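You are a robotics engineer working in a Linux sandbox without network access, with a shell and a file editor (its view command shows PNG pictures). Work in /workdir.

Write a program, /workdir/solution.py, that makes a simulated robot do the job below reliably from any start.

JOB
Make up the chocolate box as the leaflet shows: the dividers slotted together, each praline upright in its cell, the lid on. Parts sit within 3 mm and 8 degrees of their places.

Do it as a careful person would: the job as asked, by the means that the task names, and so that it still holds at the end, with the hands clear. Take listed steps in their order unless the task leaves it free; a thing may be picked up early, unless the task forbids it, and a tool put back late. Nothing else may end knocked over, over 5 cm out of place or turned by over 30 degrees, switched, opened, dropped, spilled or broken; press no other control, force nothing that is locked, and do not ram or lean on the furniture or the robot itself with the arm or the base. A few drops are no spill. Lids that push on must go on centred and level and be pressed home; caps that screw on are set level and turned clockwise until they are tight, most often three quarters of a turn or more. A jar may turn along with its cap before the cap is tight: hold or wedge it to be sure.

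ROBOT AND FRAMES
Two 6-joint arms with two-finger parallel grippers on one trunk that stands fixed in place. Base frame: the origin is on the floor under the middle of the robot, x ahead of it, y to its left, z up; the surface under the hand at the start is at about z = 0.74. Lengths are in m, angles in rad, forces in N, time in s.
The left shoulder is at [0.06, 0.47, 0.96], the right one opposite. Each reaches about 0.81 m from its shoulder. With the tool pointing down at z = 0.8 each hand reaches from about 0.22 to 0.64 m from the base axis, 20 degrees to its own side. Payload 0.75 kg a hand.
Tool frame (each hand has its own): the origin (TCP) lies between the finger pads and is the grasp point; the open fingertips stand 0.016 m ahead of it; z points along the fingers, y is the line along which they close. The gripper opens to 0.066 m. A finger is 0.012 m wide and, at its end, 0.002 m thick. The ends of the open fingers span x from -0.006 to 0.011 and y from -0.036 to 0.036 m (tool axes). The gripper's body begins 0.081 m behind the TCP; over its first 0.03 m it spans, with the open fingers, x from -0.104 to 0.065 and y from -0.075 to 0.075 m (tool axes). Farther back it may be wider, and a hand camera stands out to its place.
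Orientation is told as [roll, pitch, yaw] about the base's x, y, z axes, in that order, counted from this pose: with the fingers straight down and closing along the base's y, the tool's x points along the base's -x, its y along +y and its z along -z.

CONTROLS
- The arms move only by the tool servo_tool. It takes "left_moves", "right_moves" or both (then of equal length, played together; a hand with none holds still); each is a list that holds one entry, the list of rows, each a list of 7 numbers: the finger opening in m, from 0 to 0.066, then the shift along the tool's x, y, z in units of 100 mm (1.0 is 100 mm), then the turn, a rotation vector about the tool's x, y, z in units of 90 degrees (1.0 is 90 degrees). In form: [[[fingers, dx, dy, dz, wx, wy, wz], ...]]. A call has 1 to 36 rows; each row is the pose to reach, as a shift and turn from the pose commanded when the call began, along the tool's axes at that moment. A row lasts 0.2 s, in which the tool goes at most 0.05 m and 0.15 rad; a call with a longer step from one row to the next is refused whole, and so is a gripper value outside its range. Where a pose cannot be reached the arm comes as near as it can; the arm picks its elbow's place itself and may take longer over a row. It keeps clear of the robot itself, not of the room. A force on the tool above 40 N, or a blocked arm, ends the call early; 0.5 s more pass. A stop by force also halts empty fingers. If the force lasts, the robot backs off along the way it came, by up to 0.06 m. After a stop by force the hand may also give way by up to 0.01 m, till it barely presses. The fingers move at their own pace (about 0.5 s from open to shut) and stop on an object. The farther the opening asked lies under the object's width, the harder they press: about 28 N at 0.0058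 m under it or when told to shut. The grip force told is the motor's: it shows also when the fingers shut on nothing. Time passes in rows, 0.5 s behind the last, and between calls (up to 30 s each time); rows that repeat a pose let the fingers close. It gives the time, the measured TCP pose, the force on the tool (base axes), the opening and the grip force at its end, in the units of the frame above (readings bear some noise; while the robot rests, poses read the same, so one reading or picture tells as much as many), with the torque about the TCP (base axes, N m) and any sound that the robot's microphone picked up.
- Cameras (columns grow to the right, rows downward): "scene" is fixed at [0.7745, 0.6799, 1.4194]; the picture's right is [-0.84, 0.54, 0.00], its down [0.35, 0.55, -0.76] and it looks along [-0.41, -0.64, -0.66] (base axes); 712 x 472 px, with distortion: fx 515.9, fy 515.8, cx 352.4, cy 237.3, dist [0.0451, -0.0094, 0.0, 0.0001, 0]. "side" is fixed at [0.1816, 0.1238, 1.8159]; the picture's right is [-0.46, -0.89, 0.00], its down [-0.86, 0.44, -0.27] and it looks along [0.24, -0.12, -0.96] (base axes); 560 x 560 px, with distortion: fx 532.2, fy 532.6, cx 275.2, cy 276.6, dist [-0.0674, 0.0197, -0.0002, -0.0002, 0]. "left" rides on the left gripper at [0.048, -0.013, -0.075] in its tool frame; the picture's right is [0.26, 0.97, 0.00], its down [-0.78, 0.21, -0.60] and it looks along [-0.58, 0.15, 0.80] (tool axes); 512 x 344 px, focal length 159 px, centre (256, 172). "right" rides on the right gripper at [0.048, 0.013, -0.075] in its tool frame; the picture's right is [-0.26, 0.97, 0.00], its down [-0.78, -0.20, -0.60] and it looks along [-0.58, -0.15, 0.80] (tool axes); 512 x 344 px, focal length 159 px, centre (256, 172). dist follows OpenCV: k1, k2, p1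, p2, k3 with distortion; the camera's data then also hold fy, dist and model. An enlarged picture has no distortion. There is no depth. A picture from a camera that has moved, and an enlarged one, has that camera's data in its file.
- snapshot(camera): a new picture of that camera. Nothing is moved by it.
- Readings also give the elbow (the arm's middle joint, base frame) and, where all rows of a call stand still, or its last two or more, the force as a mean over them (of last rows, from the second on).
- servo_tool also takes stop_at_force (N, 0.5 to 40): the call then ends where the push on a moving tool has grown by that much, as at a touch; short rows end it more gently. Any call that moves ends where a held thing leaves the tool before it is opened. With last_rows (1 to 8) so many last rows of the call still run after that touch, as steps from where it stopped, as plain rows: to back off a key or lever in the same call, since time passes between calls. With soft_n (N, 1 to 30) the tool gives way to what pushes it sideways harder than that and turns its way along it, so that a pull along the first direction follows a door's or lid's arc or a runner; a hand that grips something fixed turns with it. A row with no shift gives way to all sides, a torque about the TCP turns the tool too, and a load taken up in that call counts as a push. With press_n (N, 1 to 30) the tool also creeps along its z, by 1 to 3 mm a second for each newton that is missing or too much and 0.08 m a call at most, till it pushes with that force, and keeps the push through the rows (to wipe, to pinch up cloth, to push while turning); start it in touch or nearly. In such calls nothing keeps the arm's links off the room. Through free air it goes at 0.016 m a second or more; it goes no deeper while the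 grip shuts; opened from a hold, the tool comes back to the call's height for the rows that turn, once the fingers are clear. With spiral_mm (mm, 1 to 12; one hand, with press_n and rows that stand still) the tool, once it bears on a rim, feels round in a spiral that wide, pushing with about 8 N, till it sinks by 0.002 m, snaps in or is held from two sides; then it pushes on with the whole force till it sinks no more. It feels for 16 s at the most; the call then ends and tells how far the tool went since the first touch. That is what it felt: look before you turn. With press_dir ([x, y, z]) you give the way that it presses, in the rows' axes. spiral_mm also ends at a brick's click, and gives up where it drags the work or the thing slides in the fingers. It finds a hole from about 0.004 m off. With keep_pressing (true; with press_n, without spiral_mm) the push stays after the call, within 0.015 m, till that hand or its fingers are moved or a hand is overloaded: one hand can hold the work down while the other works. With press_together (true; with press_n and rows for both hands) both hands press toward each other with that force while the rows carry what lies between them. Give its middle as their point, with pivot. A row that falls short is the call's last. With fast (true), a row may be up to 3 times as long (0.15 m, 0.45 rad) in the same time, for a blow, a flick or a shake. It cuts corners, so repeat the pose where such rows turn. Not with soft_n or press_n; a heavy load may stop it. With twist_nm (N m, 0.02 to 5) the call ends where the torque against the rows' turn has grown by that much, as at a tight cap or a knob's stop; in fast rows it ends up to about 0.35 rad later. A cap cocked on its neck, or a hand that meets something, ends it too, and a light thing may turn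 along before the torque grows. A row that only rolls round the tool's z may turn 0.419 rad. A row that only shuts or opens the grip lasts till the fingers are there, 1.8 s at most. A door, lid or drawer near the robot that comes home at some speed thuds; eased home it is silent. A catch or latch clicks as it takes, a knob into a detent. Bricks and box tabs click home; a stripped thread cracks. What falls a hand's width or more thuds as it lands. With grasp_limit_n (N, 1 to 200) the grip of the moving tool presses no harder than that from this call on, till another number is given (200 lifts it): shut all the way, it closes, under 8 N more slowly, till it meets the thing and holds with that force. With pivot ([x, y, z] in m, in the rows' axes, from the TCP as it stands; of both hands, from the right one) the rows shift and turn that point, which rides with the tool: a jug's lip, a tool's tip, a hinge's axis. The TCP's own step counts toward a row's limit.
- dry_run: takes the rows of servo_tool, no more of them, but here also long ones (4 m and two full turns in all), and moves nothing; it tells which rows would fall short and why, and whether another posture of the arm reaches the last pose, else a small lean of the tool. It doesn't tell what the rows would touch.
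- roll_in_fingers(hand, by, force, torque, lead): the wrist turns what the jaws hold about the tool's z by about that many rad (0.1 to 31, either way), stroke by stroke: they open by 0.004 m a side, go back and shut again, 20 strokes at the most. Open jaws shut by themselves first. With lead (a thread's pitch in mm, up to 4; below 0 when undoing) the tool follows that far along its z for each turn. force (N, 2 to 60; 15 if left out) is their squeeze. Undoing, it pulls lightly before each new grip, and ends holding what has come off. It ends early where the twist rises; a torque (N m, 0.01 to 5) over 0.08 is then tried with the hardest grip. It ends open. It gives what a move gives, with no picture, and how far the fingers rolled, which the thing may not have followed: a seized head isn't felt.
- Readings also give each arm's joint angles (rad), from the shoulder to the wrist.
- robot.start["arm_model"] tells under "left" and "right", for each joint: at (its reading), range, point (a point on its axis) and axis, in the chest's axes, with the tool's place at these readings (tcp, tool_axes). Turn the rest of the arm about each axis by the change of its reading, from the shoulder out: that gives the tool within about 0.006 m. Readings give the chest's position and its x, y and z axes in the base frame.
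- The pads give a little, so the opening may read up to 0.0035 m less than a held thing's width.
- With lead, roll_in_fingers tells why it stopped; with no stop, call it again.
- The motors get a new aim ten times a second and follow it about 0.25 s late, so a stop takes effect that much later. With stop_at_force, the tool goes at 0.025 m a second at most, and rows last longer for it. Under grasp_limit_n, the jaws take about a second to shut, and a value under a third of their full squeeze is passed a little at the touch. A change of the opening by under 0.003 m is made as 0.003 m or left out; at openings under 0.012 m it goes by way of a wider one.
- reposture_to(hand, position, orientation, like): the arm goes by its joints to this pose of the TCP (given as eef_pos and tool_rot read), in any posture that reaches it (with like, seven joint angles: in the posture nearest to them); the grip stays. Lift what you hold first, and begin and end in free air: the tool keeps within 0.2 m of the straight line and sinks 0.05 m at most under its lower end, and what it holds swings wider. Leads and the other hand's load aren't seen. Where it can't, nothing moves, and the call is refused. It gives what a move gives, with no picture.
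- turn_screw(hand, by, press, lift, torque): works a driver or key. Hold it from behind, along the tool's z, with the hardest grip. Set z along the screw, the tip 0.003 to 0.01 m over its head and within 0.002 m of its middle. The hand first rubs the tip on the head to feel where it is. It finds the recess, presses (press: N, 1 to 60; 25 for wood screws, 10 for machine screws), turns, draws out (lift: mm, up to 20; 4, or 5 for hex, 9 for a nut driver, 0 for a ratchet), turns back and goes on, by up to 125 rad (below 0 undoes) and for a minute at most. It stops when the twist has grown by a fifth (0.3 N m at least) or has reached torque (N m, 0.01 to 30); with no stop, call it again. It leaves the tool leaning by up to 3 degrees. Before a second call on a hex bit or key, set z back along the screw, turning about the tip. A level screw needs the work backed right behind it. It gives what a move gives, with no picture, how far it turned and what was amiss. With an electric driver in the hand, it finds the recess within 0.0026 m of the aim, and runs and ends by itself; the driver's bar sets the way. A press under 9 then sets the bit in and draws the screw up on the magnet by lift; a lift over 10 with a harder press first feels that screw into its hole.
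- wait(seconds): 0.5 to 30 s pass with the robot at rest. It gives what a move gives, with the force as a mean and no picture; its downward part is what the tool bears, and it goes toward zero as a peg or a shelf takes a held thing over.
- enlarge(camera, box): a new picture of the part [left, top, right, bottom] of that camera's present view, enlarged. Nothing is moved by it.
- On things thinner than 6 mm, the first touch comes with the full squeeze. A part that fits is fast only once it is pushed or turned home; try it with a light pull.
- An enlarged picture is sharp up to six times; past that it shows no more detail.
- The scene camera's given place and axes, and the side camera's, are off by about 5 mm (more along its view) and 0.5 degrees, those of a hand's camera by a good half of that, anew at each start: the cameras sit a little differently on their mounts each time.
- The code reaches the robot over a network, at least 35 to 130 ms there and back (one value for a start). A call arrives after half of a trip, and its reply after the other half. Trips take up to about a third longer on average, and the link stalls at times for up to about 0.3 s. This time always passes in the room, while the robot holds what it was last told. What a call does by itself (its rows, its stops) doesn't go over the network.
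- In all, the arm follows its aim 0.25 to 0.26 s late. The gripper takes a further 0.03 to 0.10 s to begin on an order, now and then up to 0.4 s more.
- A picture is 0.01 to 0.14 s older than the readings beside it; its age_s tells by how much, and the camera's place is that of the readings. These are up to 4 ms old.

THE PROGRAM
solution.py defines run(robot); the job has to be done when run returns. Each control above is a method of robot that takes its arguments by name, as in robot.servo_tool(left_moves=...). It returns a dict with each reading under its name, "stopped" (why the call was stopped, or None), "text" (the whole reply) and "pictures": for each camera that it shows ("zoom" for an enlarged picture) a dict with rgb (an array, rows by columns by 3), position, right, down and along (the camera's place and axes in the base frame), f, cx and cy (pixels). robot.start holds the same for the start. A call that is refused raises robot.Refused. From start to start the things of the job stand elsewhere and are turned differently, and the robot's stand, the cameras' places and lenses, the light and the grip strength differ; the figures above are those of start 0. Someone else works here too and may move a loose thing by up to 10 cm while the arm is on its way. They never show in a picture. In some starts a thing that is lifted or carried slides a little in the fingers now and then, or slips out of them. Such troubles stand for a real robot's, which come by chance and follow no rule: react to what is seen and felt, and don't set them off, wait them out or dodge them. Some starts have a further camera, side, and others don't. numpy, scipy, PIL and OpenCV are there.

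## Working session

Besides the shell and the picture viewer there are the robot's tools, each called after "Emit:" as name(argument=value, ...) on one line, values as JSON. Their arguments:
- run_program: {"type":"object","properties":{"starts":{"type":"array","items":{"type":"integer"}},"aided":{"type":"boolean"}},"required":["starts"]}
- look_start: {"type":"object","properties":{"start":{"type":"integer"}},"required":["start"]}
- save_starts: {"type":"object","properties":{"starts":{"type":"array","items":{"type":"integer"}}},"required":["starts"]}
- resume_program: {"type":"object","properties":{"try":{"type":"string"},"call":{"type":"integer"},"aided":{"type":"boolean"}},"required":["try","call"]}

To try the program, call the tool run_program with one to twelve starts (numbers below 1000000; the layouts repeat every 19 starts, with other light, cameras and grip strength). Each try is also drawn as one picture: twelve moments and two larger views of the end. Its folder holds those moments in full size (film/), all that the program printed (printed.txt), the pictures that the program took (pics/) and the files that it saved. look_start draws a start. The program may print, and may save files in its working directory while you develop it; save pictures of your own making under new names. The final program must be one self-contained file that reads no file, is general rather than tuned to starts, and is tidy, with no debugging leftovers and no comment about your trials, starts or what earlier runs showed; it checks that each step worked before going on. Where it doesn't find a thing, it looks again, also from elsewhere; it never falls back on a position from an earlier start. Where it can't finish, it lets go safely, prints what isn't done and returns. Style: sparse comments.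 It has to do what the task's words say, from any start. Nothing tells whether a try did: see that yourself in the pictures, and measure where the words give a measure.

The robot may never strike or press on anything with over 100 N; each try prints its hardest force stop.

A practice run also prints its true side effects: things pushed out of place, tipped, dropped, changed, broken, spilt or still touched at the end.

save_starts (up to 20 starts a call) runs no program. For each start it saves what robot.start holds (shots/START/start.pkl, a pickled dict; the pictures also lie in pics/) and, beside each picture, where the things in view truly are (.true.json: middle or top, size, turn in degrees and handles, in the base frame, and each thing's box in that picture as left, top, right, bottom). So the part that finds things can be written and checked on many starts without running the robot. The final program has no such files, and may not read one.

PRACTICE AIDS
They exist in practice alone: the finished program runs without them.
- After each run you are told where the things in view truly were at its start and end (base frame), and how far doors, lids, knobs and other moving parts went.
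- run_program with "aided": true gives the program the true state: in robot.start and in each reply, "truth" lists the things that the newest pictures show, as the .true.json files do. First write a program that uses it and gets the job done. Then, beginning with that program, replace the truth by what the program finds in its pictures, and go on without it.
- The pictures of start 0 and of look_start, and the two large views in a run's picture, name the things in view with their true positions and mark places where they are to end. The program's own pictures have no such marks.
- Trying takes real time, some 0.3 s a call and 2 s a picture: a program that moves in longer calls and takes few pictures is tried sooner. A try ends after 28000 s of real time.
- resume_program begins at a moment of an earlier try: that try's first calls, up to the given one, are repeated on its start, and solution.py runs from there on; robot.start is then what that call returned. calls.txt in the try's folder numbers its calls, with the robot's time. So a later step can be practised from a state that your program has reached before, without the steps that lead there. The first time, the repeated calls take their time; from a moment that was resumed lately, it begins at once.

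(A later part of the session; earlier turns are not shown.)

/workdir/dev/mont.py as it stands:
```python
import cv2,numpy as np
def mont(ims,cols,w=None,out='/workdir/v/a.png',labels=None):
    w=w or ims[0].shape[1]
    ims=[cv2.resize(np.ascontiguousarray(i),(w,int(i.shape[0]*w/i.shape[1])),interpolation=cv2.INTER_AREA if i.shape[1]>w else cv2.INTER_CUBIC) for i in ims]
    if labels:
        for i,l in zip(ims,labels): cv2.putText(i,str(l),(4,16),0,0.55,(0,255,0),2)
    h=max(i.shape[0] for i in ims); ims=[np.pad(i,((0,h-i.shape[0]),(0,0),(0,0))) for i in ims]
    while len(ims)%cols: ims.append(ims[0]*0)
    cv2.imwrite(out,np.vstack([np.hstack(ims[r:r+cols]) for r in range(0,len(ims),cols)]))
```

```bash
cd /workdir; cat src/40_arm.py src/50_find.py
```

```text
# ---------------------------------------------------------------- arms

JOINTS = [0, 1, 3, 4, 5, 6]
WIDE = 0.066
WRIST = np.array([0, 0, -0.2])


class Chain:
    """Kinematics of one arm."""

    def __init__(self, start, side):
        model = start["arm_model"][side]
        chest = Pose(start["chest position"], Rotation.from_matrix(np.array(start["chest axes"]).T).as_matrix())
        self.rest, self.limits = np.array(model["at"])[JOINTS], np.array(model["range"])[JOINTS]
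        self.points = chest @ np.array(model["point"])[JOINTS]
        axes = np.array(model["axis"])[JOINTS] @ chest.R.T
        self.axes = axes / np.linalg.norm(axes, axis=1, keepdims=True)
        self.tool = chest @ Pose(model["tcp"], Rotation.from_matrix(np.array(model["tool_axes"]).T).as_matrix())
        self.shoulder = self.points[1]

    def frames(self, q):
        frames = [Pose()]
        for axis, point, angle in zip(self.axes, self.points, q - self.rest):
            R = turn(axis * angle)
            frames.append(frames[-1] @ Pose(point - R @ point, R))
        return frames

    def pose(self, q):
        return self.frames(q)[-1] @ self.tool

    def joints(self, goal, seed=None):
        if seed is None:
            swing, way = heading(goal @ WRIST - self.shoulder), self.axes[0, 2]
            q = np.array([way * swing, 0.5, 1.3, 0, 1.3, wrap(way * (swing + np.pi / 2 - heading(goal.R[:, 1])))])
        else:
            q = np.array(seed)
        for _ in range(40):
            frames = self.frames(q)
            pose = frames[-1] @ self.tool
            miss = np.r_[goal.p - pose.p, turn_of(goal.R @ pose.R.T)]
            if np.abs(miss).max() < 1e-6:
                if seed is None:
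                    q[5] = wrap(q[5])
                return q
            axes = np.array([f.R @ axis for f, axis in zip(frames, self.axes)])
            points = np.array([f @ point for f, point in zip(frames, self.points)])
            slopes = np.c_[np.cross(axes, pose.p - points), axes].T
            change = np.linalg.solve(slopes.T @ slopes + 1e-6 * np.eye(6), slopes.T @ miss)
            q += change * min(1, 0.4 / np.abs(change).max())
        return None


class Arm:
    """Moves by true poses: offsets hold the calibration; the aim leads each joint by its sag and friction."""

    def __init__(self, robot, side):
        self.robot, self.side, self.chain = robot, side, Chain(robot.start, side)
        self.outward = np.sign(self.chain.shoulder[1])
        self.offsets, self.way, self.learned = np.zeros(6), np.zeros(6), np.zeros((2, 6))
        self.opening = WIDE
        self.read(robot.start)
        self.aim = self.q + self.lead(self.q, self.way)
        self.given_mount = self.mount = self.chain.pose(self.q).inv @ View(robot.start["pictures"][side]).pose
        self.lens = View(robot.start["pictures"][side])

    def read(self, reply):
        R = Rotation.from_euler("xyz", reply[self.side + "_tool_rot"]).as_matrix() @ pointing_down(0)
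        self.q = np.array(reply[self.side + "_joint angles"])[JOINTS]
        exact = self.chain.joints(Pose(reply[self.side + "_eef_pos"], R), self.q)
        self.q = self.q if exact is None else exact
        self.gap = reply[self.side + "_finger_gap"]
        self.force = np.array(reply[self.side + "_wrist_force"])
        self.reply = reply

    @property
    def pose(self):
        return self.chain.pose(self.q + self.offsets)

    @property
    def camera(self):
        return self.pose @ self.mount

    def lead(self, q, way):
        out = norm((self.chain.pose(q) @ WRIST - self.chain.shoulder)[:2]) - 0.4
        sag = np.array([0, -0.8 - 3.3 * out, -0.48, 0, 0, 0])
        friction = np.array([0.1, 0.75 + 1.5 * out, 0.32, 0.2, 0.27, 0.22])
        return (sag + way * friction) * DEG + ((1 - way) * self.learned[0] + (1 + way) * self.learned[1]) / 2

    def bearing(self, point):
        return heading(point - self.chain.shoulder)

    def stretch(self, pose):
        return norm(pose @ WRIST - self.chain.shoulder)

    def can(self, pose, most=0.58):
        if self.stretch(pose) > most:
            return False
        q = self.chain.joints(pose)
        return q is not None and bool(((q > self.chain.limits[:, 0] + 0.12) & (q < self.chain.limits[:, 1] - 0.12)).all())

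    def hulls(self):
        pose, frames = self.pose, self.chain.frames(self.q + self.offsets)
        cube = np.array(cuboid(*[(-0.045, 0.045)] * 3))
        forearm = np.vstack([frames[3] @ self.chain.points[2] + cube, pose @ WRIST + cube])
        return [pose @ hull for hull in finger_hulls(self.gap) + HAND_HULLS] + [forearm]

    def send(self, aims, **options):
        """Plays joint aims as rows; tells whether the call ran to its end."""
        while aims:
            origin, rows = self.chain.pose(self.aim).inv, []
            for aim in aims[:36]:
                step = (origin @ self.chain.pose(aim)).vector
                rows.append([float(v) for v in (self.opening, *step[:3] * 10, *step[3:] * 2 / np.pi)])
            self.read(self.robot.servo_tool(**{self.side + "_moves": [rows]}, **options))
            if self.reply["stopped"]:
                log('STOP',self.side,self.reply["stopped"],self.force)  #DBG
                self.way = np.zeros(6)
                self.aim = self.q + self.lead(self.q, self.way)
                return False
            self.aim, aims = aims[:36][-1], aims[36:]
        return True

    def learn(self, before):
        lag = self.aim - self.q - self.lead(self.q, self.way)
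        for row, way in zip(self.learned, (-1, 1)):
            row += 0.3 * np.clip(lag, -0.6 * DEG, 0.6 * DEG) * (self.way == way) * ((self.q - before) * way > 0.25 * DEG)

    def follow(self, path, learn=True, **options):
        """Leads the joints along these true angles."""
        aims, aim, at, before = [], self.aim, self.q.copy(), self.q
        for q in path:
            q = q - self.offsets
            go = np.abs(q - at) > 0.1 * DEG
            self.way, at = np.where(go, np.sign(q - at), self.way), np.where(go, q, at)
            last, aim = aim, np.where(go, q + self.lead(q, self.way), aim)
            count = self.rows_between(last, aim, 0.048, 0.145)
            aims += [last + (aim - last) * k / count for k in range(1, count + 1)]
        done = self.send(aims, **options)
        if done and learn:
            self.learn(before)
        return done

    def rows_between(self, a, b, shift, angle):
        for count in range(1, 200):
            poses = [self.chain.pose(a + (b - a) * k / count) for k in range(count + 1)]
            steps = np.array([(p.inv @ q).vector for p, q in zip(poses, poses[1:])])
            over = max(np.linalg.norm(steps[:, :3], axis=1).max() / shift, np.linalg.norm(steps[:, 3:], axis=1).max() / angle)
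            if over <= 1:
                break
        return count

    def line(self, *goals, step=0.02, **options):
        path, q, at = [], self.q + self.offsets, self.pose
        for goal in goals:
            spin = turn_of(goal.R @ at.R.T)
            count = int(max(norm(goal.p - at.p) / step, norm(spin) / min(0.12, 12 * step))) + 1
            for k in np.arange(1, count + 1) / count:
                q = self.chain.joints(Pose(at.p + (goal.p - at.p) * k, turn(spin * k) @ at.R), q)
                if q is None:
                    raise Trouble("a place is out of reach")
                path.append(q)
            at = goal
        return self.follow(path, **options)

    def slopes(self, point):
        """How each joint moves a point of the tool outward, sideways and up, and how it turns the tool about z."""
        frames = self.chain.frames(self.q + self.offsets)
        axes = np.array([f.R @ axis for f, axis in zip(frames, self.chain.axes)])
        pivots = np.array([f @ pivot for f, pivot in zip(frames, self.chain.points)])
        R = about_z(self.bearing(self.pose.p))
        return np.c_[np.cross(axes, self.pose @ point - pivots) @ R, axes[:, 2]].T, R

    def trim(self, goal, point=(0, 0, 0), within=(0.6, 0.6, 1.2), tries=16):
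        """Brings a point of the tool within so many mm (outward, sideways, up) of its goal.

        The joints stick and slip by about a millimetre, so it tries repeatedly and with as few as will do."""
        within, extra = np.r_[np.array(within) * MM, 0.7 * DEG], np.zeros(6)
        for attempt in range(tries + 1):
            slopes, R = self.slopes(point)
            miss = np.r_[(goal @ point - self.pose @ point) @ R, turn_of(goal.R @ self.pose.R.T)[2]]
            good = (np.abs(miss) < within * max(1, 2 * attempt / tries)).all()
            if good or attempt == tries:
                log('     trim',attempt,good,(miss/[MM,MM,MM,DEG]).round(1))  #DBG
                return good
            change = np.zeros(6)
            for axis, joint in ((3, 5), (2, 1), (0, 4), (1, 0)):
                if abs(miss[axis]) > 0.9 * within[axis]:
                    change[joint] = np.clip(miss[axis] / slopes[axis, joint], -1.5 * DEG, 1.5 * DEG)
                    miss -= slopes[:, joint] * change[joint]
            before, self.way = self.q, np.sign(change)
            extra *= np.sign(extra) == self.way
            if not self.send([self.q + 0.8 * change + extra + self.lead(self.q, self.way)]):
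                return False
            self.learn(before)
            stuck = (self.q - before) * self.way < 0.35 * np.abs(change)
            extra = stuck * np.clip(extra + self.way * np.array([0.07, 0.14, 0, 0, 0.13, 0.15]) * DEG, -0.6 * DEG, 0.6 * DEG)

    def swing(self, goal, step=0.035, **options):
        a, b = self.q + self.offsets, self.chain.joints(goal)
        if b is None:
            raise Trouble("a place is out of reach")
        count = self.rows_between(a, b, step, 4 * step)
        return self.follow([a + (b - a) * k / count for k in range(1, count + 1)], **options)

    def grip(self, opening, **options):
        self.opening = opening
        self.send([self.aim], **options)


# ---------------------------------------------------------------- finding things on the table

CELL = 2 * MM
GRID = np.dstack(np.meshgrid(np.arange(0.16, 0.78, CELL), np.arange(-0.68, 0.76, CELL), indexing="ij"))
STANDING = (0.02, 0.02, 0.5 * MM, 0.003, 0.003, 0.2)
FREE = (0.02, 0.02, 0.02, 0.08, 0.08, 0.2)


def rectified(view, z):
    """The picture as seen from above at height z, and how much each cell of it counts."""
    points = np.dstack([GRID, np.full(GRID.shape[:2], z)])
    pixels, depth = view.project(points), view.depth(points)
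    steep = (view.pose.p[2] - z) / np.linalg.norm(points - view.pose.p, axis=-1)
    detail = np.minimum(view.f * CELL / np.maximum(depth, 0.05), 1.5)
    return view.colours(pixels), view.shows(pixels) * (depth > 0.05) * (steep > 0.4) * detail ** 2 * steep ** 3


def overhead(views, z, *measures):
    totals, weights = np.zeros((len(measures), *GRID.shape[:2])), 1e-3
    for view in views:
        rgb, weight = rectified(view, z)
        for total, measure in zip(totals, measures):
            total += weight * (measure(rgb) if callable(measure) else likeness(rgb, measure))
        weights = weights + weight
    return (totals / weights).astype(np.float32)


def footprint(pose, length, width):
    local = (GRID - pose.p[:2]) @ pose.R[:2, :2]
    return (np.abs(local) < np.array([length, width]) * MM / 2).all(-1)


def matches(score, z, count, apart, yaws=np.arange(0, 180, 5) * DEG):
    """Best places of a pattern; score gets a function that averages a map over a zone of the pattern."""
    x, y = np.meshgrid(*[np.arange(-55, 56) * CELL / MM] * 2, indexing="ij")
    best, best_yaw = np.full(GRID.shape[:2], -9.0), np.zeros(GRID.shape[:2])
    for yaw in yaws:
        u, v = np.abs(x * np.cos(yaw) + y * np.sin(yaw)), np.abs(y * np.cos(yaw) - x * np.sin(yaw))

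        def mean(layer, zone):
            mask = zone(u, v).astype(np.float32)
            return cv2.filter2D(layer, -1, mask / mask.sum(), borderType=cv2.BORDER_CONSTANT)

        mean.yaw = yaw
        value = score(mean)
        best_yaw[value > best] = yaw
        best = np.maximum(best, value)
    found = []
    for _ in range(count):
        at = np.unravel_index(best.argmax(), best.shape)
        found.append((float(best[at]), flat(*GRID[at], z, best_yaw[at])))
        best[np.linalg.norm(GRID - GRID[at], axis=-1) < apart] = -9
    return found


def border(length, width, inner, outer):
    def zone(u, v):
        beyond = np.maximum(u - length / 2, v - width / 2)
        return (beyond > inner) & (beyond < outer)
    return zone


def ribbon(u, v):
    return (u < 80) & (v < 7)


def box_candidates(views, packed=False):
    red, gold = overhead(views, TABLE + RIM / 2, RED, GOLD)

    def score(mean):
        value = mean(red, border(163, 83, -5, 3)) - mean(red, border(163, 83, 15, 25))
        return value if packed else value - mean(red + gold, lambda u, v: (u < 55) & (v < 15))

    return [pose for value, pose in matches(score, TABLE, 3, 0.06) if value > 0.2]


def lid_candidates(views):
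    red, gold = overhead(views, BOARD + LID_HEIGHT, RED, GOLD)

    def score(mean):
        return np.minimum(mean(gold, ribbon) - mean(gold, lambda u, v: (u < 80) & (v > 22) & (v < 38)),
                          2 * (mean(red, border(168, 88, -4, 1)) - mean(red, border(168, 88, 15, 25))))

    return [pose for value, pose in matches(score, BOARD, 2, 0.06) if value > 0.2]


def divider_candidates(views, length, clear):
    gold, mat = overhead(views, BOARD + DIVIDER_HEIGHT - MM, GOLD, MAT)
    gold = ramp(gold, 0.04, 0.2) * clear

    def beside(u, v):
        return (u < length / 2) & (v > 15) & (v < 22)

    def score(mean):
        def strip(low, high):
            return mean(gold, lambda u, v: (u >= low) & (u < high) & (v < 2.1))

        along = np.min([strip(k * length / 6, (k + 1) * length / 6) for k in range(3)], 0)
        return (along - strip(length / 2 + 3, length / 2 + 13) - mean(gold, beside)) * ramp(mean(mat, beside), 0.1, 0.4)

    log('div',[(round(v,2),(p.p[:2]*1e3).astype(int).tolist()) for v,p in matches(score, BOARD, 2 if length>100 else 5, 0.04, np.arange(0, 180, 3) * DEG)])  #DBG
    return [pose for value, pose in matches(score, BOARD, 3, 0.04, np.arange(0, 180, 3) * DEG) if value > 0.55]


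def oddness(rgb):
    """How much a place differs from the ground around it."""
    ground = cv2.medianBlur(rgb.astype(np.uint8), 31) + 12.0
    change = np.log((rgb + 12.0) / ground)
    tint = np.linalg.norm(change - change.mean(-1, keepdims=True), axis=-1)
    return np.maximum.reduce([ramp(tint, 0.15, 0.3), ramp(change.mean(-1), -0.45, -0.75), ramp(change[..., 2], 0.1, 0.3)])


def praline_candidates(views, clear):
    odd = overhead(views, TABLE + 0.018, oddness)[0]

    def score(mean):
        return (mean(odd, lambda u, v: np.hypot(u, v) < 12) - 1.5 * mean(odd, lambda u, v: np.abs(np.hypot(u, v) - 21) < 2)) * clear

    return [pose.p for value, pose in matches(score, TABLE + 0.014, 14, 0.022, [0]) if value > 0.3]


def ground_marks(views):
    """Where the mats lie, and what the leaflet covers."""
    grey, light = overhead(views, BOARD, MAT, lambda rgb: rgb[..., 1])
    wood = np.median(light[(grey < 0.1) & (light > 30) & (np.abs(GRID[..., 0] - 0.5) < 0.15)])
    paper = cv2.morphologyEx(((grey > 0.5) & (light > wood)).astype(np.uint8), cv2.MORPH_OPEN, np.ones((3, 3)))
    _, labels, sizes, _ = cv2.connectedComponentsWithStats(paper * (GRID[..., 0] > 0.56))
    leaflet = (labels > 0) & (sizes[labels, cv2.CC_STAT_WIDTH] * CELL > 0.15)
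    return cv2.morphologyEx((grey > 0.5).astype(np.uint8), cv2.MORPH_OPEN, np.ones((7, 7))) > 0, np.maximum.accumulate(leaflet)


def table_front(views):
    """How far each place lies behind the table's front edge."""
    colours = np.log(np.dstack(overhead(views, TABLE, *[lambda rgb, k=k: rgb[..., k] for k in range(3)])) + 12)
    jump = np.linalg.norm(colours[3:] - colours[:-3], axis=-1)
    columns = np.flatnonzero(np.abs(GRID[0, :, 1]) < 0.6)
    slopes, rows = np.arange(-4, 5) * 0.01, np.arange(10, 100)
    shifts = np.round(slopes[:, None] * GRID[0, columns, 1] / CELL).astype(int)
    score = np.percentile(jump[np.maximum(rows[:, None, None] + shifts, 0), columns], 35, axis=-1)
    last = np.flatnonzero(score.max(1) > 0.3 * score.max())[-1]
    score[:max(last - 3, 0)] = 0
    row, slope = np.unravel_index(score.argmax(), score.shape)
    return GRID[..., 0] - GRID[rows[row] + 2, 0, 0] - slopes[slope] * GRID[..., 1]
```

```bash
cd /workdir; cat src/60_cell.py src/70_job.py
```

```text
# ---------------------------------------------------------------- the robot at its table

HIGH = 0.87
CALIBRATION_VIEWS = [(0, 0, 0, 0.27), (0.5, 0, 0.8, 0.2), (0.5, 0.25, -1.0, 0.28), (0, 0.1, -1.5, 0.25),
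                     (-0.5, 0, -0.8, 0.2), (-0.5, 0.25, 1.0, 0.28), (0, 0.1, 1.5, 0.2), (0, 0.35, 0, 0.22)]


def lowest(pose):
    return min((pose @ hull)[:, 2].min() for hull in HAND_HULLS + finger_hulls(WIDE))


def corners(shape, pose):
    return pose @ np.vstack([part.corners for part in shape])


def level(pose, z):
    return flat(*pose.p[:2], z, pose.yaw)


def turned_like(pose, model):
    """The one of a symmetric thing's two poses that lies nearer to the model's."""
    return pose if pose.R[:, 0] @ model.R[:, 0] >= 0 else pose @ flat(0, 0, 0, np.pi)


class Cell:
    def __init__(self, robot):
        self.robot = robot
        self.left, self.right = self.arms = [Arm(robot, side) for side in ("left", "right")]
        self.fixed_cameras = [name for name in ("scene", "side") if name in robot.start["pictures"]]
        self.box = None

    def view_of(self, picture, arm=None):
        view = View(picture)
        if arm:
            view.q = arm.chain.joints(view.pose @ arm.given_mount.inv, arm.q)
            view.pose = arm.chain.pose(view.q + arm.offsets) @ arm.mount
        self.mask(view, arm)
        PICS.append(dict(picture,rgb=cv2.imencode('.png',picture['rgb'],[16,6])[1],pose=(view.pose.p,view.pose.R),hidden=cv2.imencode('.png',view.hidden)[1],tag=(getattr(self,'tag',''),arm and arm.side),arms=[(a.pose.p,a.pose.R,a.gap) for a in self.arms])); view.n=len(PICS)-1  #DBG
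        return view

    def mask(self, view, arm):
        view.hidden[:] = 0
        for each in self.arms:
            hulls = [view.pose @ arm.mount.inv @ hull for hull in finger_hulls(arm.gap)] if each is arm else each.hulls()
            for hull in hulls:
                if view.depth(hull).min() > (-1 if each is arm else 0):
                    view.paint(view.hidden, hull)

    def look(self, arm):
        return self.view_of(self.robot.snapshot(camera=arm.side)["pictures"][arm.side], arm)

    def look_fixed(self):
        return [self.view_of(self.robot.snapshot(camera=name)["pictures"][name]) for name in self.fixed_cameras]

    def zoom(self, arm, points, margin=8 * MM):
        lens = arm.lens
        lens.pose = arm.camera
        depth = np.maximum(lens.depth(points), 0.04)[:, None]
        pixels, spare = lens.project(points), margin * lens.f / depth
        low, high = np.clip((pixels - spare).min(0), 0, lens.size), np.clip((pixels + spare).max(0), 0, lens.size)
        half = lens.size / 2 * np.clip(((high - low) / lens.size).max(), 1 / 6, 1)
        middle = np.clip((low + high) / 2, half, lens.size - half)
        box = [int(round(v)) for v in (*(middle - half), *(middle + half))]
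        return self.view_of(self.robot.enlarge(camera=arm.side, box=box)["pictures"]["zoom"], arm)

    def viewpoint(self, arm, target, distance, side=0.0, slant=0.0, roll=0.0, ahead=0.15):
        """A pose from which the hand's camera sees the target, slanted further as the reach demands."""
        spot = arm.mount.p + distance * np.array([-np.sin(ahead), 0, np.cos(ahead)])
        extra = None
        for least in np.arange(0, 1.2, 0.05):
            R = about_z(arm.bearing(target) + side) @ turn([0, -least - (extra or 0), 0]) @ pointing_down(roll)
            pose = Pose(target - R @ spot, R)
            if arm.can(pose, 0.57):
                if extra is None and slant:
                    extra = slant - 0.05
                    continue
                return pose if lowest(pose) > TABLE + 0.065 else None
        return None

    def travel(self, arm, goal, **options):
        """Up, across and down, clear of everything on the table."""
        if norm((goal.p - arm.pose.p)[:2]) < 0.015 and norm(turn_of(goal.R @ arm.pose.R.T)) < 0.15:
            return arm.line(goal, **options)
        self.rise(arm)
        arm.swing(goal + UP * max(0, HIGH - 0.05 - lowest(goal)))
        if lowest(goal) < HIGH - 0.05:
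            arm.line(goal, **options)

    def rise(self, arm):
        missing = HIGH - 0.05 - lowest(arm.pose)
        if missing > 5 * MM:
            arm.line(arm.pose + UP * missing)

    def park(self, arm):
        self.travel(arm, Pose(arm.chain.shoulder + [0.25, 0, 0.02], pointing_down(0)))

    def calibrate(self):
        """Finds the box, and from several views of it the joints' offsets and the cameras' mounts."""
        for arm in self.arms:
            self.park(arm)
        candidates = box_candidates(self.look_fixed())
        for attempt in range(6):
            if not candidates:
                candidates = box_candidates(self.survey())
            if candidates:
                self.box, sightings = candidates.pop(0), []
                if all(self.calibrate_arm(arm, sightings) for arm in self.arms):
                    return
                candidates = [] if len(sightings) > 2 else candidates
        raise Trouble("the box is not found")

    def calibrate_arm(self, arm, sightings):
        tips, before = [], len(sightings)
        for number, (side, slant, roll, distance) in enumerate(CALIBRATION_VIEWS):
            pose = self.viewpoint(arm, self.box.p + UP * RIM / 2, distance, side, slant, roll)
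            if pose is None:
                continue
            self.travel(arm, pose)
            if len(tips) < 3:
                tips.append(self.zoom(arm, corners(fingertips(arm.gap), arm.pose + arm.pose.R[:, 2] * 0.008), 0))
                self.find_fingertips(arm, tips)
            view = self.look(arm)
            guesses = [self.box] if len(sightings) > before else [c for c in box_candidates([view]) if norm(c.p - self.box.p) < 0.13]
            fits = [Fit([view], BOX, turned_like(guess, self.box), [RED], FREE, (20, 12, 6, 3), 4 * MM) for guess in guesses]
            fit = max(fits, key=lambda f: f.share, default=None)
            log('cal',arm.side,number,view.n,fit and (fit.pose,round(fit.share,2)))  #DBG
            if fit and fit.share > 0.5:
                view = self.zoom(arm, corners(BOX, fit.pose))
                fit = Fit([view], BOX, fit.pose, [RED], FREE, (4, 2, 1))
                log('   ',view.n,fit.pose,round(fit.share,2),fit.count)  #DBG
                if fit.share > 0.7 and fit.count > 150:
                    spread = np.linalg.inv(fit.info + 1e-3 * np.eye(6)) + np.diag([0.4 * MM] * 3 + [0.08 * DEG] * 3) ** 2
                    sightings.append((arm, view.q, view.pose.inv @ fit.pose, np.linalg.cholesky(np.linalg.inv(spread)).T))
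                    misfit = self.adjust(sightings)
                    log('    misfit',misfit.round(1))  #DBG
            if number >= 2 and len(sightings) == before:
                break
        self.park(arm)
        return len(sightings) - before >= 5 and (misfit[before:] < 2.5).sum() >= 5

    def find_fingertips(self, arm, views):
        for view in views:
            view.pose = arm.given_mount
            view.hidden[:] = 1
            for s in (-1, 1):
                view.paint(view.hidden, np.array(cuboid((-14, 18), (s * (arm.gap * 500 - 8), s * (arm.gap * 500 + 12)), (3, 24))) * MM, 0)
        fit = Fit(views, fingertips(arm.gap), Pose(), [DARK], [4 * MM] * 3 + [1e-4] * 3, (5, 3, 1.5, 1), 0.7 * MM)
        log('tips',fit.pose,round(fit.share,2))  #DBG
        arm.mount_guess = (fit.pose.inv @ arm.given_mount, 0.4 * MM) if fit.share > 0.6 else (arm.given_mount, 3 * MM)

    def adjust(self, sightings):
        arms = [arm for arm in self.arms if any(s[0] is arm for s in sightings)]
        scale = np.concatenate([[3 * DEG] * 6 + [arm.mount_guess[1]] * 3 + [0.3 * DEG] * 3 for arm in arms] + [[0.1, 0.1, 0.5]])
        guess = self.box

        def misses(x):
            values = x * scale
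            for arm, own in zip(arms, values[:-3].reshape(-1, 12)):
                arm.offsets, arm.mount = own[:6], moved(own[6:]) @ arm.mount_guess[0]
            self.box = flat(*(guess.p[:2] + values[-3:-1]), TABLE, guess.yaw + values[-1])
            return np.concatenate([weight @ ((arm.chain.pose(q + arm.offsets) @ arm.mount @ seen).inv @ self.box).vector
                                   for arm, q, seen, weight in sightings] + [x])

        x = least_squares(misses, np.zeros(len(scale)), loss="soft_l1", f_scale=2, diff_step=None, ftol=1e-4).x
        return np.sqrt((misses(x)[:-len(x)].reshape(-1, 6) ** 2).mean(1))

    def survey(self, arms=None):
        views = []
        for arm in arms or self.arms:
            for x, y in ((0.3, 0.52), (0.5, 0.52), (0.54, 0.28), (0.4, 0.36), (0.26, 0.33), (0.27, 0.17), (0.34, 0.04), (0.52, 0.05)):
                pose = self.viewpoint(arm, np.array([x, y * arm.outward, TABLE]), 0.3)
                if pose:
                    self.travel(arm, pose)
                    views.append(self.look(arm))
            self.park(arm)
        return views


# ---------------------------------------------------------------- the job

TIP = 16 * MM
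IN_HAND = (3 * MM, 0.5 * MM, 3 * MM, 3 * DEG, 3 * DEG, 0.5 * DEG)
LONG_PLACE = flat(0, 0, FLOOR, 0)
SHORT_PLACES = [flat(x * MM, 0, FLOOR, np.pi / 2) for x in (0, 40, -40)]


def pinch(x, y, z, yaw, lean=0.0):
    """Tool pose with the fingertips at this point."""
    return Pose([x, y, z], pointing_down(yaw, lean)) @ Pose([0, 0, -TIP])


def apart(a, b):
    """Distance and angle between two poses of a thing whose ends are alike."""
    change = (b.inv @ turned_like(a, b)).vector
    return norm(change[:3]), norm(change[3:])


def both_ways(pose):
    return [pose, pose @ flat(0, 0, 0, np.pi)]


class Job(Cell):
    def __init__(self, robot):
        super().__init__(robot)
        self.lid, self.long, self.shorts, self.sweets = None, None, [], []
        self.packed = []

    # ------------------------------------------------------------ finding

    def searches(self, arm, near):
        """Sets of pictures of a growing area."""
        views = []
        for side, slant in ((0, 0), (0.6, 0.3), (-0.6, 0.3)):
            pose = self.viewpoint(arm, near, 0.3, side, slant)
            if pose:
                self.travel(arm, pose)
                views.append(self.look(arm))
                yield views
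        for each in self.arms:
            self.park(each)
        yield self.survey()

    def close_up(self, arm, shape, guess, stuffs, sigma, reach=(6, 3, 1.5, 1), others=()):
        view = self.zoom(arm, corners(shape, guess))
        fit = Fit([view], shape, guess, stuffs, sigma, reach, others=others)
        log('close',arm.side,view.n,fit.pose,round(fit.share,2),fit.count); keep(view,[(shape,fit.pose)],[fit])  #DBG
        return fit

    def clear_ground(self, *spared):
        things = [(self.box, 163, 83), (self.lid, 168, 88), (self.long, 157, 20)] + [(short, 77, 20) for short in self.shorts]
        clear = (self.front > 0) & (GRID[..., 0] < 0.72) & ~self.leaflet
        for pose, length, width in things:
            if pose is not None and not any(pose is other for other in spared):
                clear &= ~footprint(pose, length + 20, width + 24)
        return clear

    def find_box(self, arm):
        for views in self.searches(arm, self.box.p):
            for guess in [self.box] + box_candidates(views, bool(self.packed)):
                fit = Fit(views, BOX, turned_like(guess, self.box), [RED], FREE, (8, 4, 2), 4 * MM, self.contents(guess))
                if fit.share > 0.55 and not (self.lid and norm(fit.pose.p - self.lid.p) < 0.06):
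                    self.box = level(fit.pose, fit.pose.p[2])
                    pose = self.viewpoint(arm, self.box.p + UP * RIM / 2, 0.22)
                    self.travel(arm, pose or arm.pose)
                    fit = self.close_up(arm, BOX, self.box, [RED], FREE, others=self.contents(self.box))
                    if fit.share > 0.6:
                        self.box = fit.pose
                        return
        raise Trouble("the box is not found")

    def contents(self, box):
        return [(shape, box @ place) for shape, place in self.packed]

    def lid_in(self, views):
        fits = [Fit(views, LID, guess, [RED], STANDING, (6, 3, 2), 4 * MM) for guess in lid_candidates(views)
                if norm(guess.p - self.box.p) > 0.06]
        return next((fit.pose for fit in fits if fit.share > 0.35), None)

    def dividers_in(self, views, shape, *spared):
        clear = self.clear_ground(self.lid, *spared) & (np.linalg.norm(GRID - self.left.chain.shoulder[:2], axis=-1) < 0.66)
        if self.lid:
            clear &= ~footprint(self.lid, 184, 60)
        guesses = divider_candidates(views, 157 if shape is LONG else 77, clear)
        return [Fit(views, shape, guess, [SHINE], STANDING, (3, 2), 3 * MM).pose for guess in guesses]

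    def take_stock(self):
        views = self.survey()
        own = [view for view in views if view.pose.p[1] > -0.05]
        self.front = table_front(views)
        self.mats, self.leaflet = ground_marks(views)
        self.mats &= ~footprint(self.box, 185, 105)
        self.lid = self.lid_in(own)
        self.long = next(iter(self.dividers_in(own, LONG)), None)
        self.shorts = self.dividers_in(own, SHORT)[:3]
        self.sweets = praline_candidates(views, self.clear_ground())
        log('stock',.16-self.front[0,340],self.lid,self.long,self.shorts,np.array(self.sweets)[:,:2].round(3).tolist())  #DBG

    # ------------------------------------------------------------ the box

    def standing_things(self):
        taken = ~self.clear_ground(self.box)
        for sweet in self.sweets[:9]:
            taken |= np.linalg.norm(GRID - sweet[:2], axis=-1) < 0.022
        return taken

    def work_spot(self):
        """A place on the bare table where both hands reach all of the box."""
        taken = (self.standing_things() | self.mats | (self.front < 4 * MM)).astype(np.float32)
        left, right = (arm.chain.shoulder[:2] for arm in self.arms)
        facing = np.arctan2(GRID[..., 1] - left[1], GRID[..., 0] - left[0])

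        def score(mean):
            R = about_z(mean.yaw)[:2, :2]
            to_left = np.max([np.linalg.norm(GRID + R @ [x, 0] - left, axis=-1) for x in (-0.04, 0.04)], 0)
            to_right = np.max([np.linalg.norm(GRID + R @ c - right, axis=-1) for c in np.array(cuboid((-0.06, 0.06), (-0.02, 0.02), (0,)))[:, :2]], 0)
            cost = (np.maximum(to_left - 0.53, 0) / 0.03) ** 2 + (np.maximum(to_right - 0.6, 0) / 0.06) ** 2 + (wrap(mean.yaw - facing, np.pi) / 0.8) ** 2
            return 8 - cost - 3000 * mean(taken, border(163, 83, -99, 4)) - 30 * mean(taken, border(163, 83, -99, 14))

        value, spot = matches(score, TABLE, 1, 0, np.arange(0, 180, 7.5) * DEG)[0]
        log('spot',spot,value)  #DBG
        if value < -8:
            raise Trouble("there is no room for the box")
        return spot

    def bring_box(self):
        arm, spot = self.left, self.work_spot()
        for _ in range(5):
            self.find_box(arm)
            distance, angle = apart(self.box, spot)
            if distance < 0.012 and angle < 6 * DEG:
                return
            self.carry_box(arm, spot)
        raise Trouble("the box could not be brought within reach")

    def carry_box(self, arm, spot):
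        walls = [(x, y, 0) for x in (-55, -25, 0, 25, 55) for y in (-40.25, 40.25)] + [(x, 0, 90) for x in (-80.25, 80.25)]
        options = []
        for x, y, yaw in walls:
            for lean in np.arange(0, 0.65, 0.1):
                for back in (0, 180):
                    grip = pinch(x * MM, y * MM, RIM - 14 * MM, (yaw + back) * DEG, lean)
                    for goal in both_ways(spot) + [flat(*spot.p + [0.06, 0, 0], self.box.yaw)]:
                        stretch = max(arm.stretch(self.box @ grip), arm.stretch(goal @ grip))
                        cost = (np.hypot(x, y) / 50) ** 2 + (lean / 0.3) ** 2 + (max(stretch - 0.53, 0) / 0.03) ** 2
                        cost += abs(wrap(goal.yaw - self.box.yaw)) + 50 * (apart(goal, spot)[0] > 0.01)
                        options += [(cost, grip, goal)] if stretch < 0.58 else []
        options.sort(key=lambda option: option[0])
        for _, grip, goal in options:
            spin = wrap(goal.yaw - self.box.yaw)
            way = [flat(*(self.box.p + (goal.p - self.box.p) * k), self.box.yaw + spin * k) for k in np.linspace(0, 1, 7)]
            if all(arm.can(pose @ grip + UP * 0.03, 0.59) for pose in way):
                break
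        else:
            raise Trouble("the box is out of reach")
        taken = self.standing_things()
        lift = UP * (0.04 if any((footprint(pose, 175, 95) & taken).any() for pose in way) else 0.018)
        log('carry',grip,goal,lift)  #DBG
        arm.opening = 0.03
        self.travel(arm, self.box @ grip + UP * 0.03)
        fit = self.close_up(arm, BOX, self.box, [RED], STANDING)
        if fit.share < 0.5:
            return
        arm.line(fit.pose @ grip + UP * 0.018, fit.pose @ grip)
        arm.settle(fit.pose @ grip, 1.5 * MM)
        arm.grip(0, grasp_limit_n=200)
        log('wall',arm.gap)  #DBG
        if 0.4 * MM < arm.gap < 4 * MM:
            arm.line(arm.pose + lift, *[pose @ grip + lift for pose in way[1:]])
            arm.line(goal @ grip + UP * MM, step=0.008)
            self.box = goal
        arm.grip(0.02)
        arm.line(arm.pose + UP * 0.035)
        arm.opening = WIDE

    # ------------------------------------------------------------ dividers

    def take_divider(self, shape, pose, along, depth):
        """Gives the divider's pose in the hand, or None where it isn't at pose."""
        arm = self.left
        grip = pinch(along, 0, DIVIDER_HEIGHT - depth, 0)

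        def grasp(pose):
            tool = level(pose, pose.p[2]) @ grip
            lean = np.clip((arm.stretch(tool) - 0.58) / 0.2, 0, 0.07)
            R = turn(np.cross(tool.p - arm.chain.shoulder, UP) / arm.stretch(tool) * lean)
            return Pose(tool @ [0, 0, TIP], R @ tool.R) @ Pose([0, 0, -TIP])

        ways = [way for way in both_ways(pose) if arm.can(grasp(way) + UP * 0.04, 0.6)]
        if not ways:
            raise Trouble("a divider is out of reach")
        pose = min(ways, key=lambda way: abs(wrap(way.yaw - arm.bearing(way.p))))
        holder = rails(47 if shape is LONG else 24)
        arm.opening = 0.03
        self.travel(arm, grasp(pose) + UP * 0.045)
        for height, sigma, reach in ((0.018, STANDING, (10, 5, 2, 1)), (0, (3 * MM, 3 * MM, 2 * MM, 0.02, 0.003, 0.03), (3, 1.5, 1))):
            fit = self.close_up(arm, shape + holder, pose, [SHINE, GOLD], sigma, reach)
            if fit.share < 0.35:
                return None
            pose = fit.pose
            arm.line(grasp(pose) + UP * height, step=0.01)
        arm.settle(grasp(pose))
        arm.grip(0, grasp_limit_n=200)
        held = arm.pose.inv @ pose
        log('pinched',arm.gap,held)  #DBG
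        arm.line(arm.pose + UP * 0.012, step=0.006)
        if not 0.3 * MM < arm.gap < 3 * MM:
            arm.grip(0.02)
            return None
        return Pose(held.p * [1, 0, 1], grip.inv.R)

    def station(self):
        """Sets the right hand's camera beside the box."""
        for side in (0, 0.3, -0.3):
            pose = self.viewpoint(self.right, self.box.p + UP * RIM, 0.33, side, 0.45, ahead=0.45)
            if pose:
                self.right.opening = WIDE
                return self.travel(self.right, pose)
        raise Trouble("there is no view of the box")

    def watch(self, things):
        """Both hands' views of the box and of things at it, in the left arm's frame."""
        views, poses = [], []
        points = np.vstack([corners(BOX, self.box)] + [corners(*thing) for thing in things])
        for arm in self.arms:
            view = self.zoom(arm, points)
            fit = Fit([view], BOX, self.box, [RED], FREE, (6, 3, 1.5, 1), others=self.contents(self.box) + things)
            log('  watch',arm.side,view.n,fit.pose,round(fit.share,2),fit.count); keep(view,[(BOX,fit.pose)],[fit])  #DBG
            if fit.share < 0.45:
                return None
            views.append(view)
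            poses.append(fit.pose)
        self.box = poses[0]
        views[1].pose = poses[0] @ poses[1].inv @ views[1].pose
        self.mask(views[1], self.right)
        return views

    def watch_divider(self, shape, held, sigma=IN_HAND):
        guess = self.left.pose @ held
        views = self.watch([(shape, guess)])
        if not views:
            return None
        fit = Fit(views, shape, guess, [SHINE, GOLD], sigma, (4, 2, 1), others=[(BOX, self.box)] + self.contents(self.box))
        log('  held',self.left.pose.inv@fit.pose,'in box',self.box.inv@fit.pose,round(fit.share,2),fit.count,self.left.force); [keep(v,[(shape,fit.pose)],[fit]) for v in views]  #DBG
        return self.left.pose.inv @ fit.pose if fit.share > 0.3 else None

    def fit_divider(self, shape, held, place, skew, stages):
        arm = self.left
        ways = [way for way in both_ways(place) if all(arm.can(self.box @ way @ flat(0, 0, 0.04, k * skew) @ held.inv) for k in (0, 1))]
        place = min(ways, key=lambda way: arm.stretch(self.box @ way @ held.inv) + 0.02 * (self.box @ way @ held.inv).R[:, 0] @ (self.box.p - self.right.camera.p))

        def tool(height, share):
            return self.box @ place @ flat(0, 0, height, share * skew) @ held.inv

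        self.travel(arm, tool(RIM + 0.008, 1))
        for moves in stages:
            held = self.watch_divider(shape, held)
            if held is None:
                raise Trouble("lost")
            for height, share in moves:
                arm.line(tool(height, share), step=0.004)
                arm.settle(tool(height, share), 0.5 * MM)
                log('   at',height,share,tool(height,share).inv@arm.pose,arm.force)  #DBG
        held = self.watch_divider(shape, held)
        arm.grip(0.012)
        held = self.watch_divider(shape, held)
        arm.line(arm.pose + UP * 0.03, step=0.01)
        self.watch_divider(shape, arm.pose.inv @ self.box @ place)
        self.packed.append((shape, place))

    def set_long(self):
        held = self.take_divider(LONG, self.long, -0.02, 0.01)
        self.long = None
        entry = RIM - FLOOR
        self.fit_divider(LONG, held, LONG_PLACE, 15 * DEG, [[(entry + 0.003, 1)], [(entry + 0.002, 1), (0.004, 1)], [(0.003, 0)], [(0.002, 0), (-0.0003, 0)]])

    def set_short(self, place):
        held = self.take_divider(SHORT, self.shorts.pop(), 0, 0.006)
        entry = RIM - FLOOR
        self.fit_divider(SHORT, held, place, 20 * DEG, [[(entry + 0.003, 1)], [(entry + 0.002, 1), (entry - 0.0035, 1), (entry - 0.0035, 0)], [(0.016, 0), (0.0075, 0)]])
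```

```bash
cd /workdir; cat dev/dbg.py dev/see.py dev/ed.py; cat truth.py; ls runs | tail -40
```

```text
import sys,glob,pickle,time,json
sys.path[:0]=['/workdir','/workdir/dev']
LAG=[];TRIM=[];PICS=[]
def log(*a): print(*a)
for _f in sorted(glob.glob('/workdir/src/*.py')): exec(compile(open(_f).read(),_f,'exec'))
from mont import mont
from truth import truth
np.set_printoptions(suppress=True,linewidth=200,precision=2)
Pose.__repr__=lambda s:'<%s %s>'%((s.p*1e3).round(1),np.degrees(turn_of(s.R)).round(1))
def draw(view,items=(),fits=(),k=2,hidden=True):
    im=view.rgb.astype(np.uint8)[...,::-1].copy()
    if hidden: im[view.hidden>0,0]=np.minimum(im[view.hidden>0,0].astype(int)+60,255)
    im=cv2.resize(im,None,fx=k,fy=k,interpolation=cv2.INTER_CUBIC)
    pt=lambda a:tuple(np.round(((a+.5)*k-.5)*16).astype(int))
    for f in fits:
        for v,P,e,n in getattr(f,'marks',[]):
            if v is view:
                for a in e: cv2.circle(im,pt(a),20,(255,0,0),-1,cv2.LINE_AA,4)
    for shape,pose in items:
        for st in set(p.stuff for p in shape):
            for a in contour(view,shape,pose,st,0.0012,[i for i in items if i[1] is not pose])[1]: cv2.circle(im,pt(a),10,(0,255,0),-1,cv2.LINE_AA,4)
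    return im
def start(i): return pickle.load(open(f'/workdir/shots/{i}/start.pkl','rb'))
def load(run):
    Z=pickle.load(open(f'/workdir/runs/{run}/z.pkl','rb')); return Z
def view(Z,n):
    p=dict(Z['pics'][n]); p['rgb']=cv2.imdecode(p['rgb'],1); v=View(p); v.pose=Pose(*p['pose']); v.hidden=cv2.imdecode(p['hidden'],0); v.tag=p['tag']; v.n=n
    v.arms=[(Pose(a[0],a[1]),a[2]) for a in p['arms']]; return v
def views(Z,tag): return [view(Z,n) for n,p in enumerate(Z['pics']) if p['tag'][0]==tag]

def keep(*a): pass
def shown(Z,n,k=1):
    v=view(Z,n); im=draw(v,k=k,hidden=False); pt=lambda a:tuple(np.round(((a+.5)*k-.5)*16).astype(int))
    for d in Z['pics'][n].get('drawn',[]):
        v.pose=Pose(*d['pose'])
        for name,p,R in d['items']:
            if name:
                S=globals()[name[0]]
                for st in set(q.stuff for q in S):
                    for a in contour(v,S,Pose(p,R),st,0.002)[1]: cv2.circle(im,pt(a),10,(0,255,0),-1,cv2.LINE_AA,4)
        for e in d['marks']:
            for a in e: cv2.circle(im,pt(a),14,(255,0,0),-1,cv2.LINE_AA,4)
    return im
def show(run,ns,cols=4,w=None,k=1,raw=False):
    Z=load(run); mont([draw(view(Z,n),k=k,hidden=False) if raw else shown(Z,n,k) for n in ns],cols,w=w,labels=ns)
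from dbg import *
a=sys.argv; ns=[n for s in a[2].split(',') for n in (range(int(s.split('-')[0]),int(s.split('-')[1])+1) if '-' in s else [int(s)])]
show(a[1],ns,int(a[3]) if len(a)>3 else 4,int(a[4]) if len(a)>4 else 480,2 if len(a)>4 and int(a[4])>600 else 1,raw=len(a)>5)
import re
def sub(f,a,b):
    f='/workdir/src/'+f; s=open(f).read(); assert s.count(a)==1,(f,a,s.count(a)); open(f,'w').write(s.replace(a,b))
def func(f,name,new):
    """replace a whole function or method"""
    f='/workdir/src/'+f; L=open(f).read().split('\n')
    i=[k for k,l in enumerate(L) if re.match(r'\s*def '+name+r'\(',l) and len(l)-len(l.lstrip())<=4]; assert len(i)==1,(name,i); i=i[0]
    ind=len(L[i])-len(L[i].lstrip()); j=i+1
    while j<len(L) and (not L[j].strip() or len(L[j])-len(L[j].lstrip())>ind): j+=1
    while not L[j-1].strip(): j-=1
    if new is None: L[i:j+(1 if ind else 2)]=[]
    else: L[i:j]=new.strip('\n').split('\n')
    open(f,'w').write('\n'.join(L))
import json,glob
def truth(i):
    out=[]
    for f in sorted(glob.glob(f'/workdir/shots/{i}/pics/*.true.json')):
        for t in json.load(open(f))['things']:
            if not any(o['name']==t['name'] and o['centre']==t['centre'] for o in out): out.append(t)
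    return out
002_start3
003_start2
004_start11
004_start15
005_start11
006_start15
007_start17
007_start4
007_start9
008_start1
008_start10
008_start3
008_start7
009_start19
009_start21
009_start23
009_start24
009_start25
009_start27
009_start30
009_start31
010_start19
010_start23
010_start25
010_start31
011_start19
011_start23
012_start19
013_start19
013_start23
014_start19
014_start23
```

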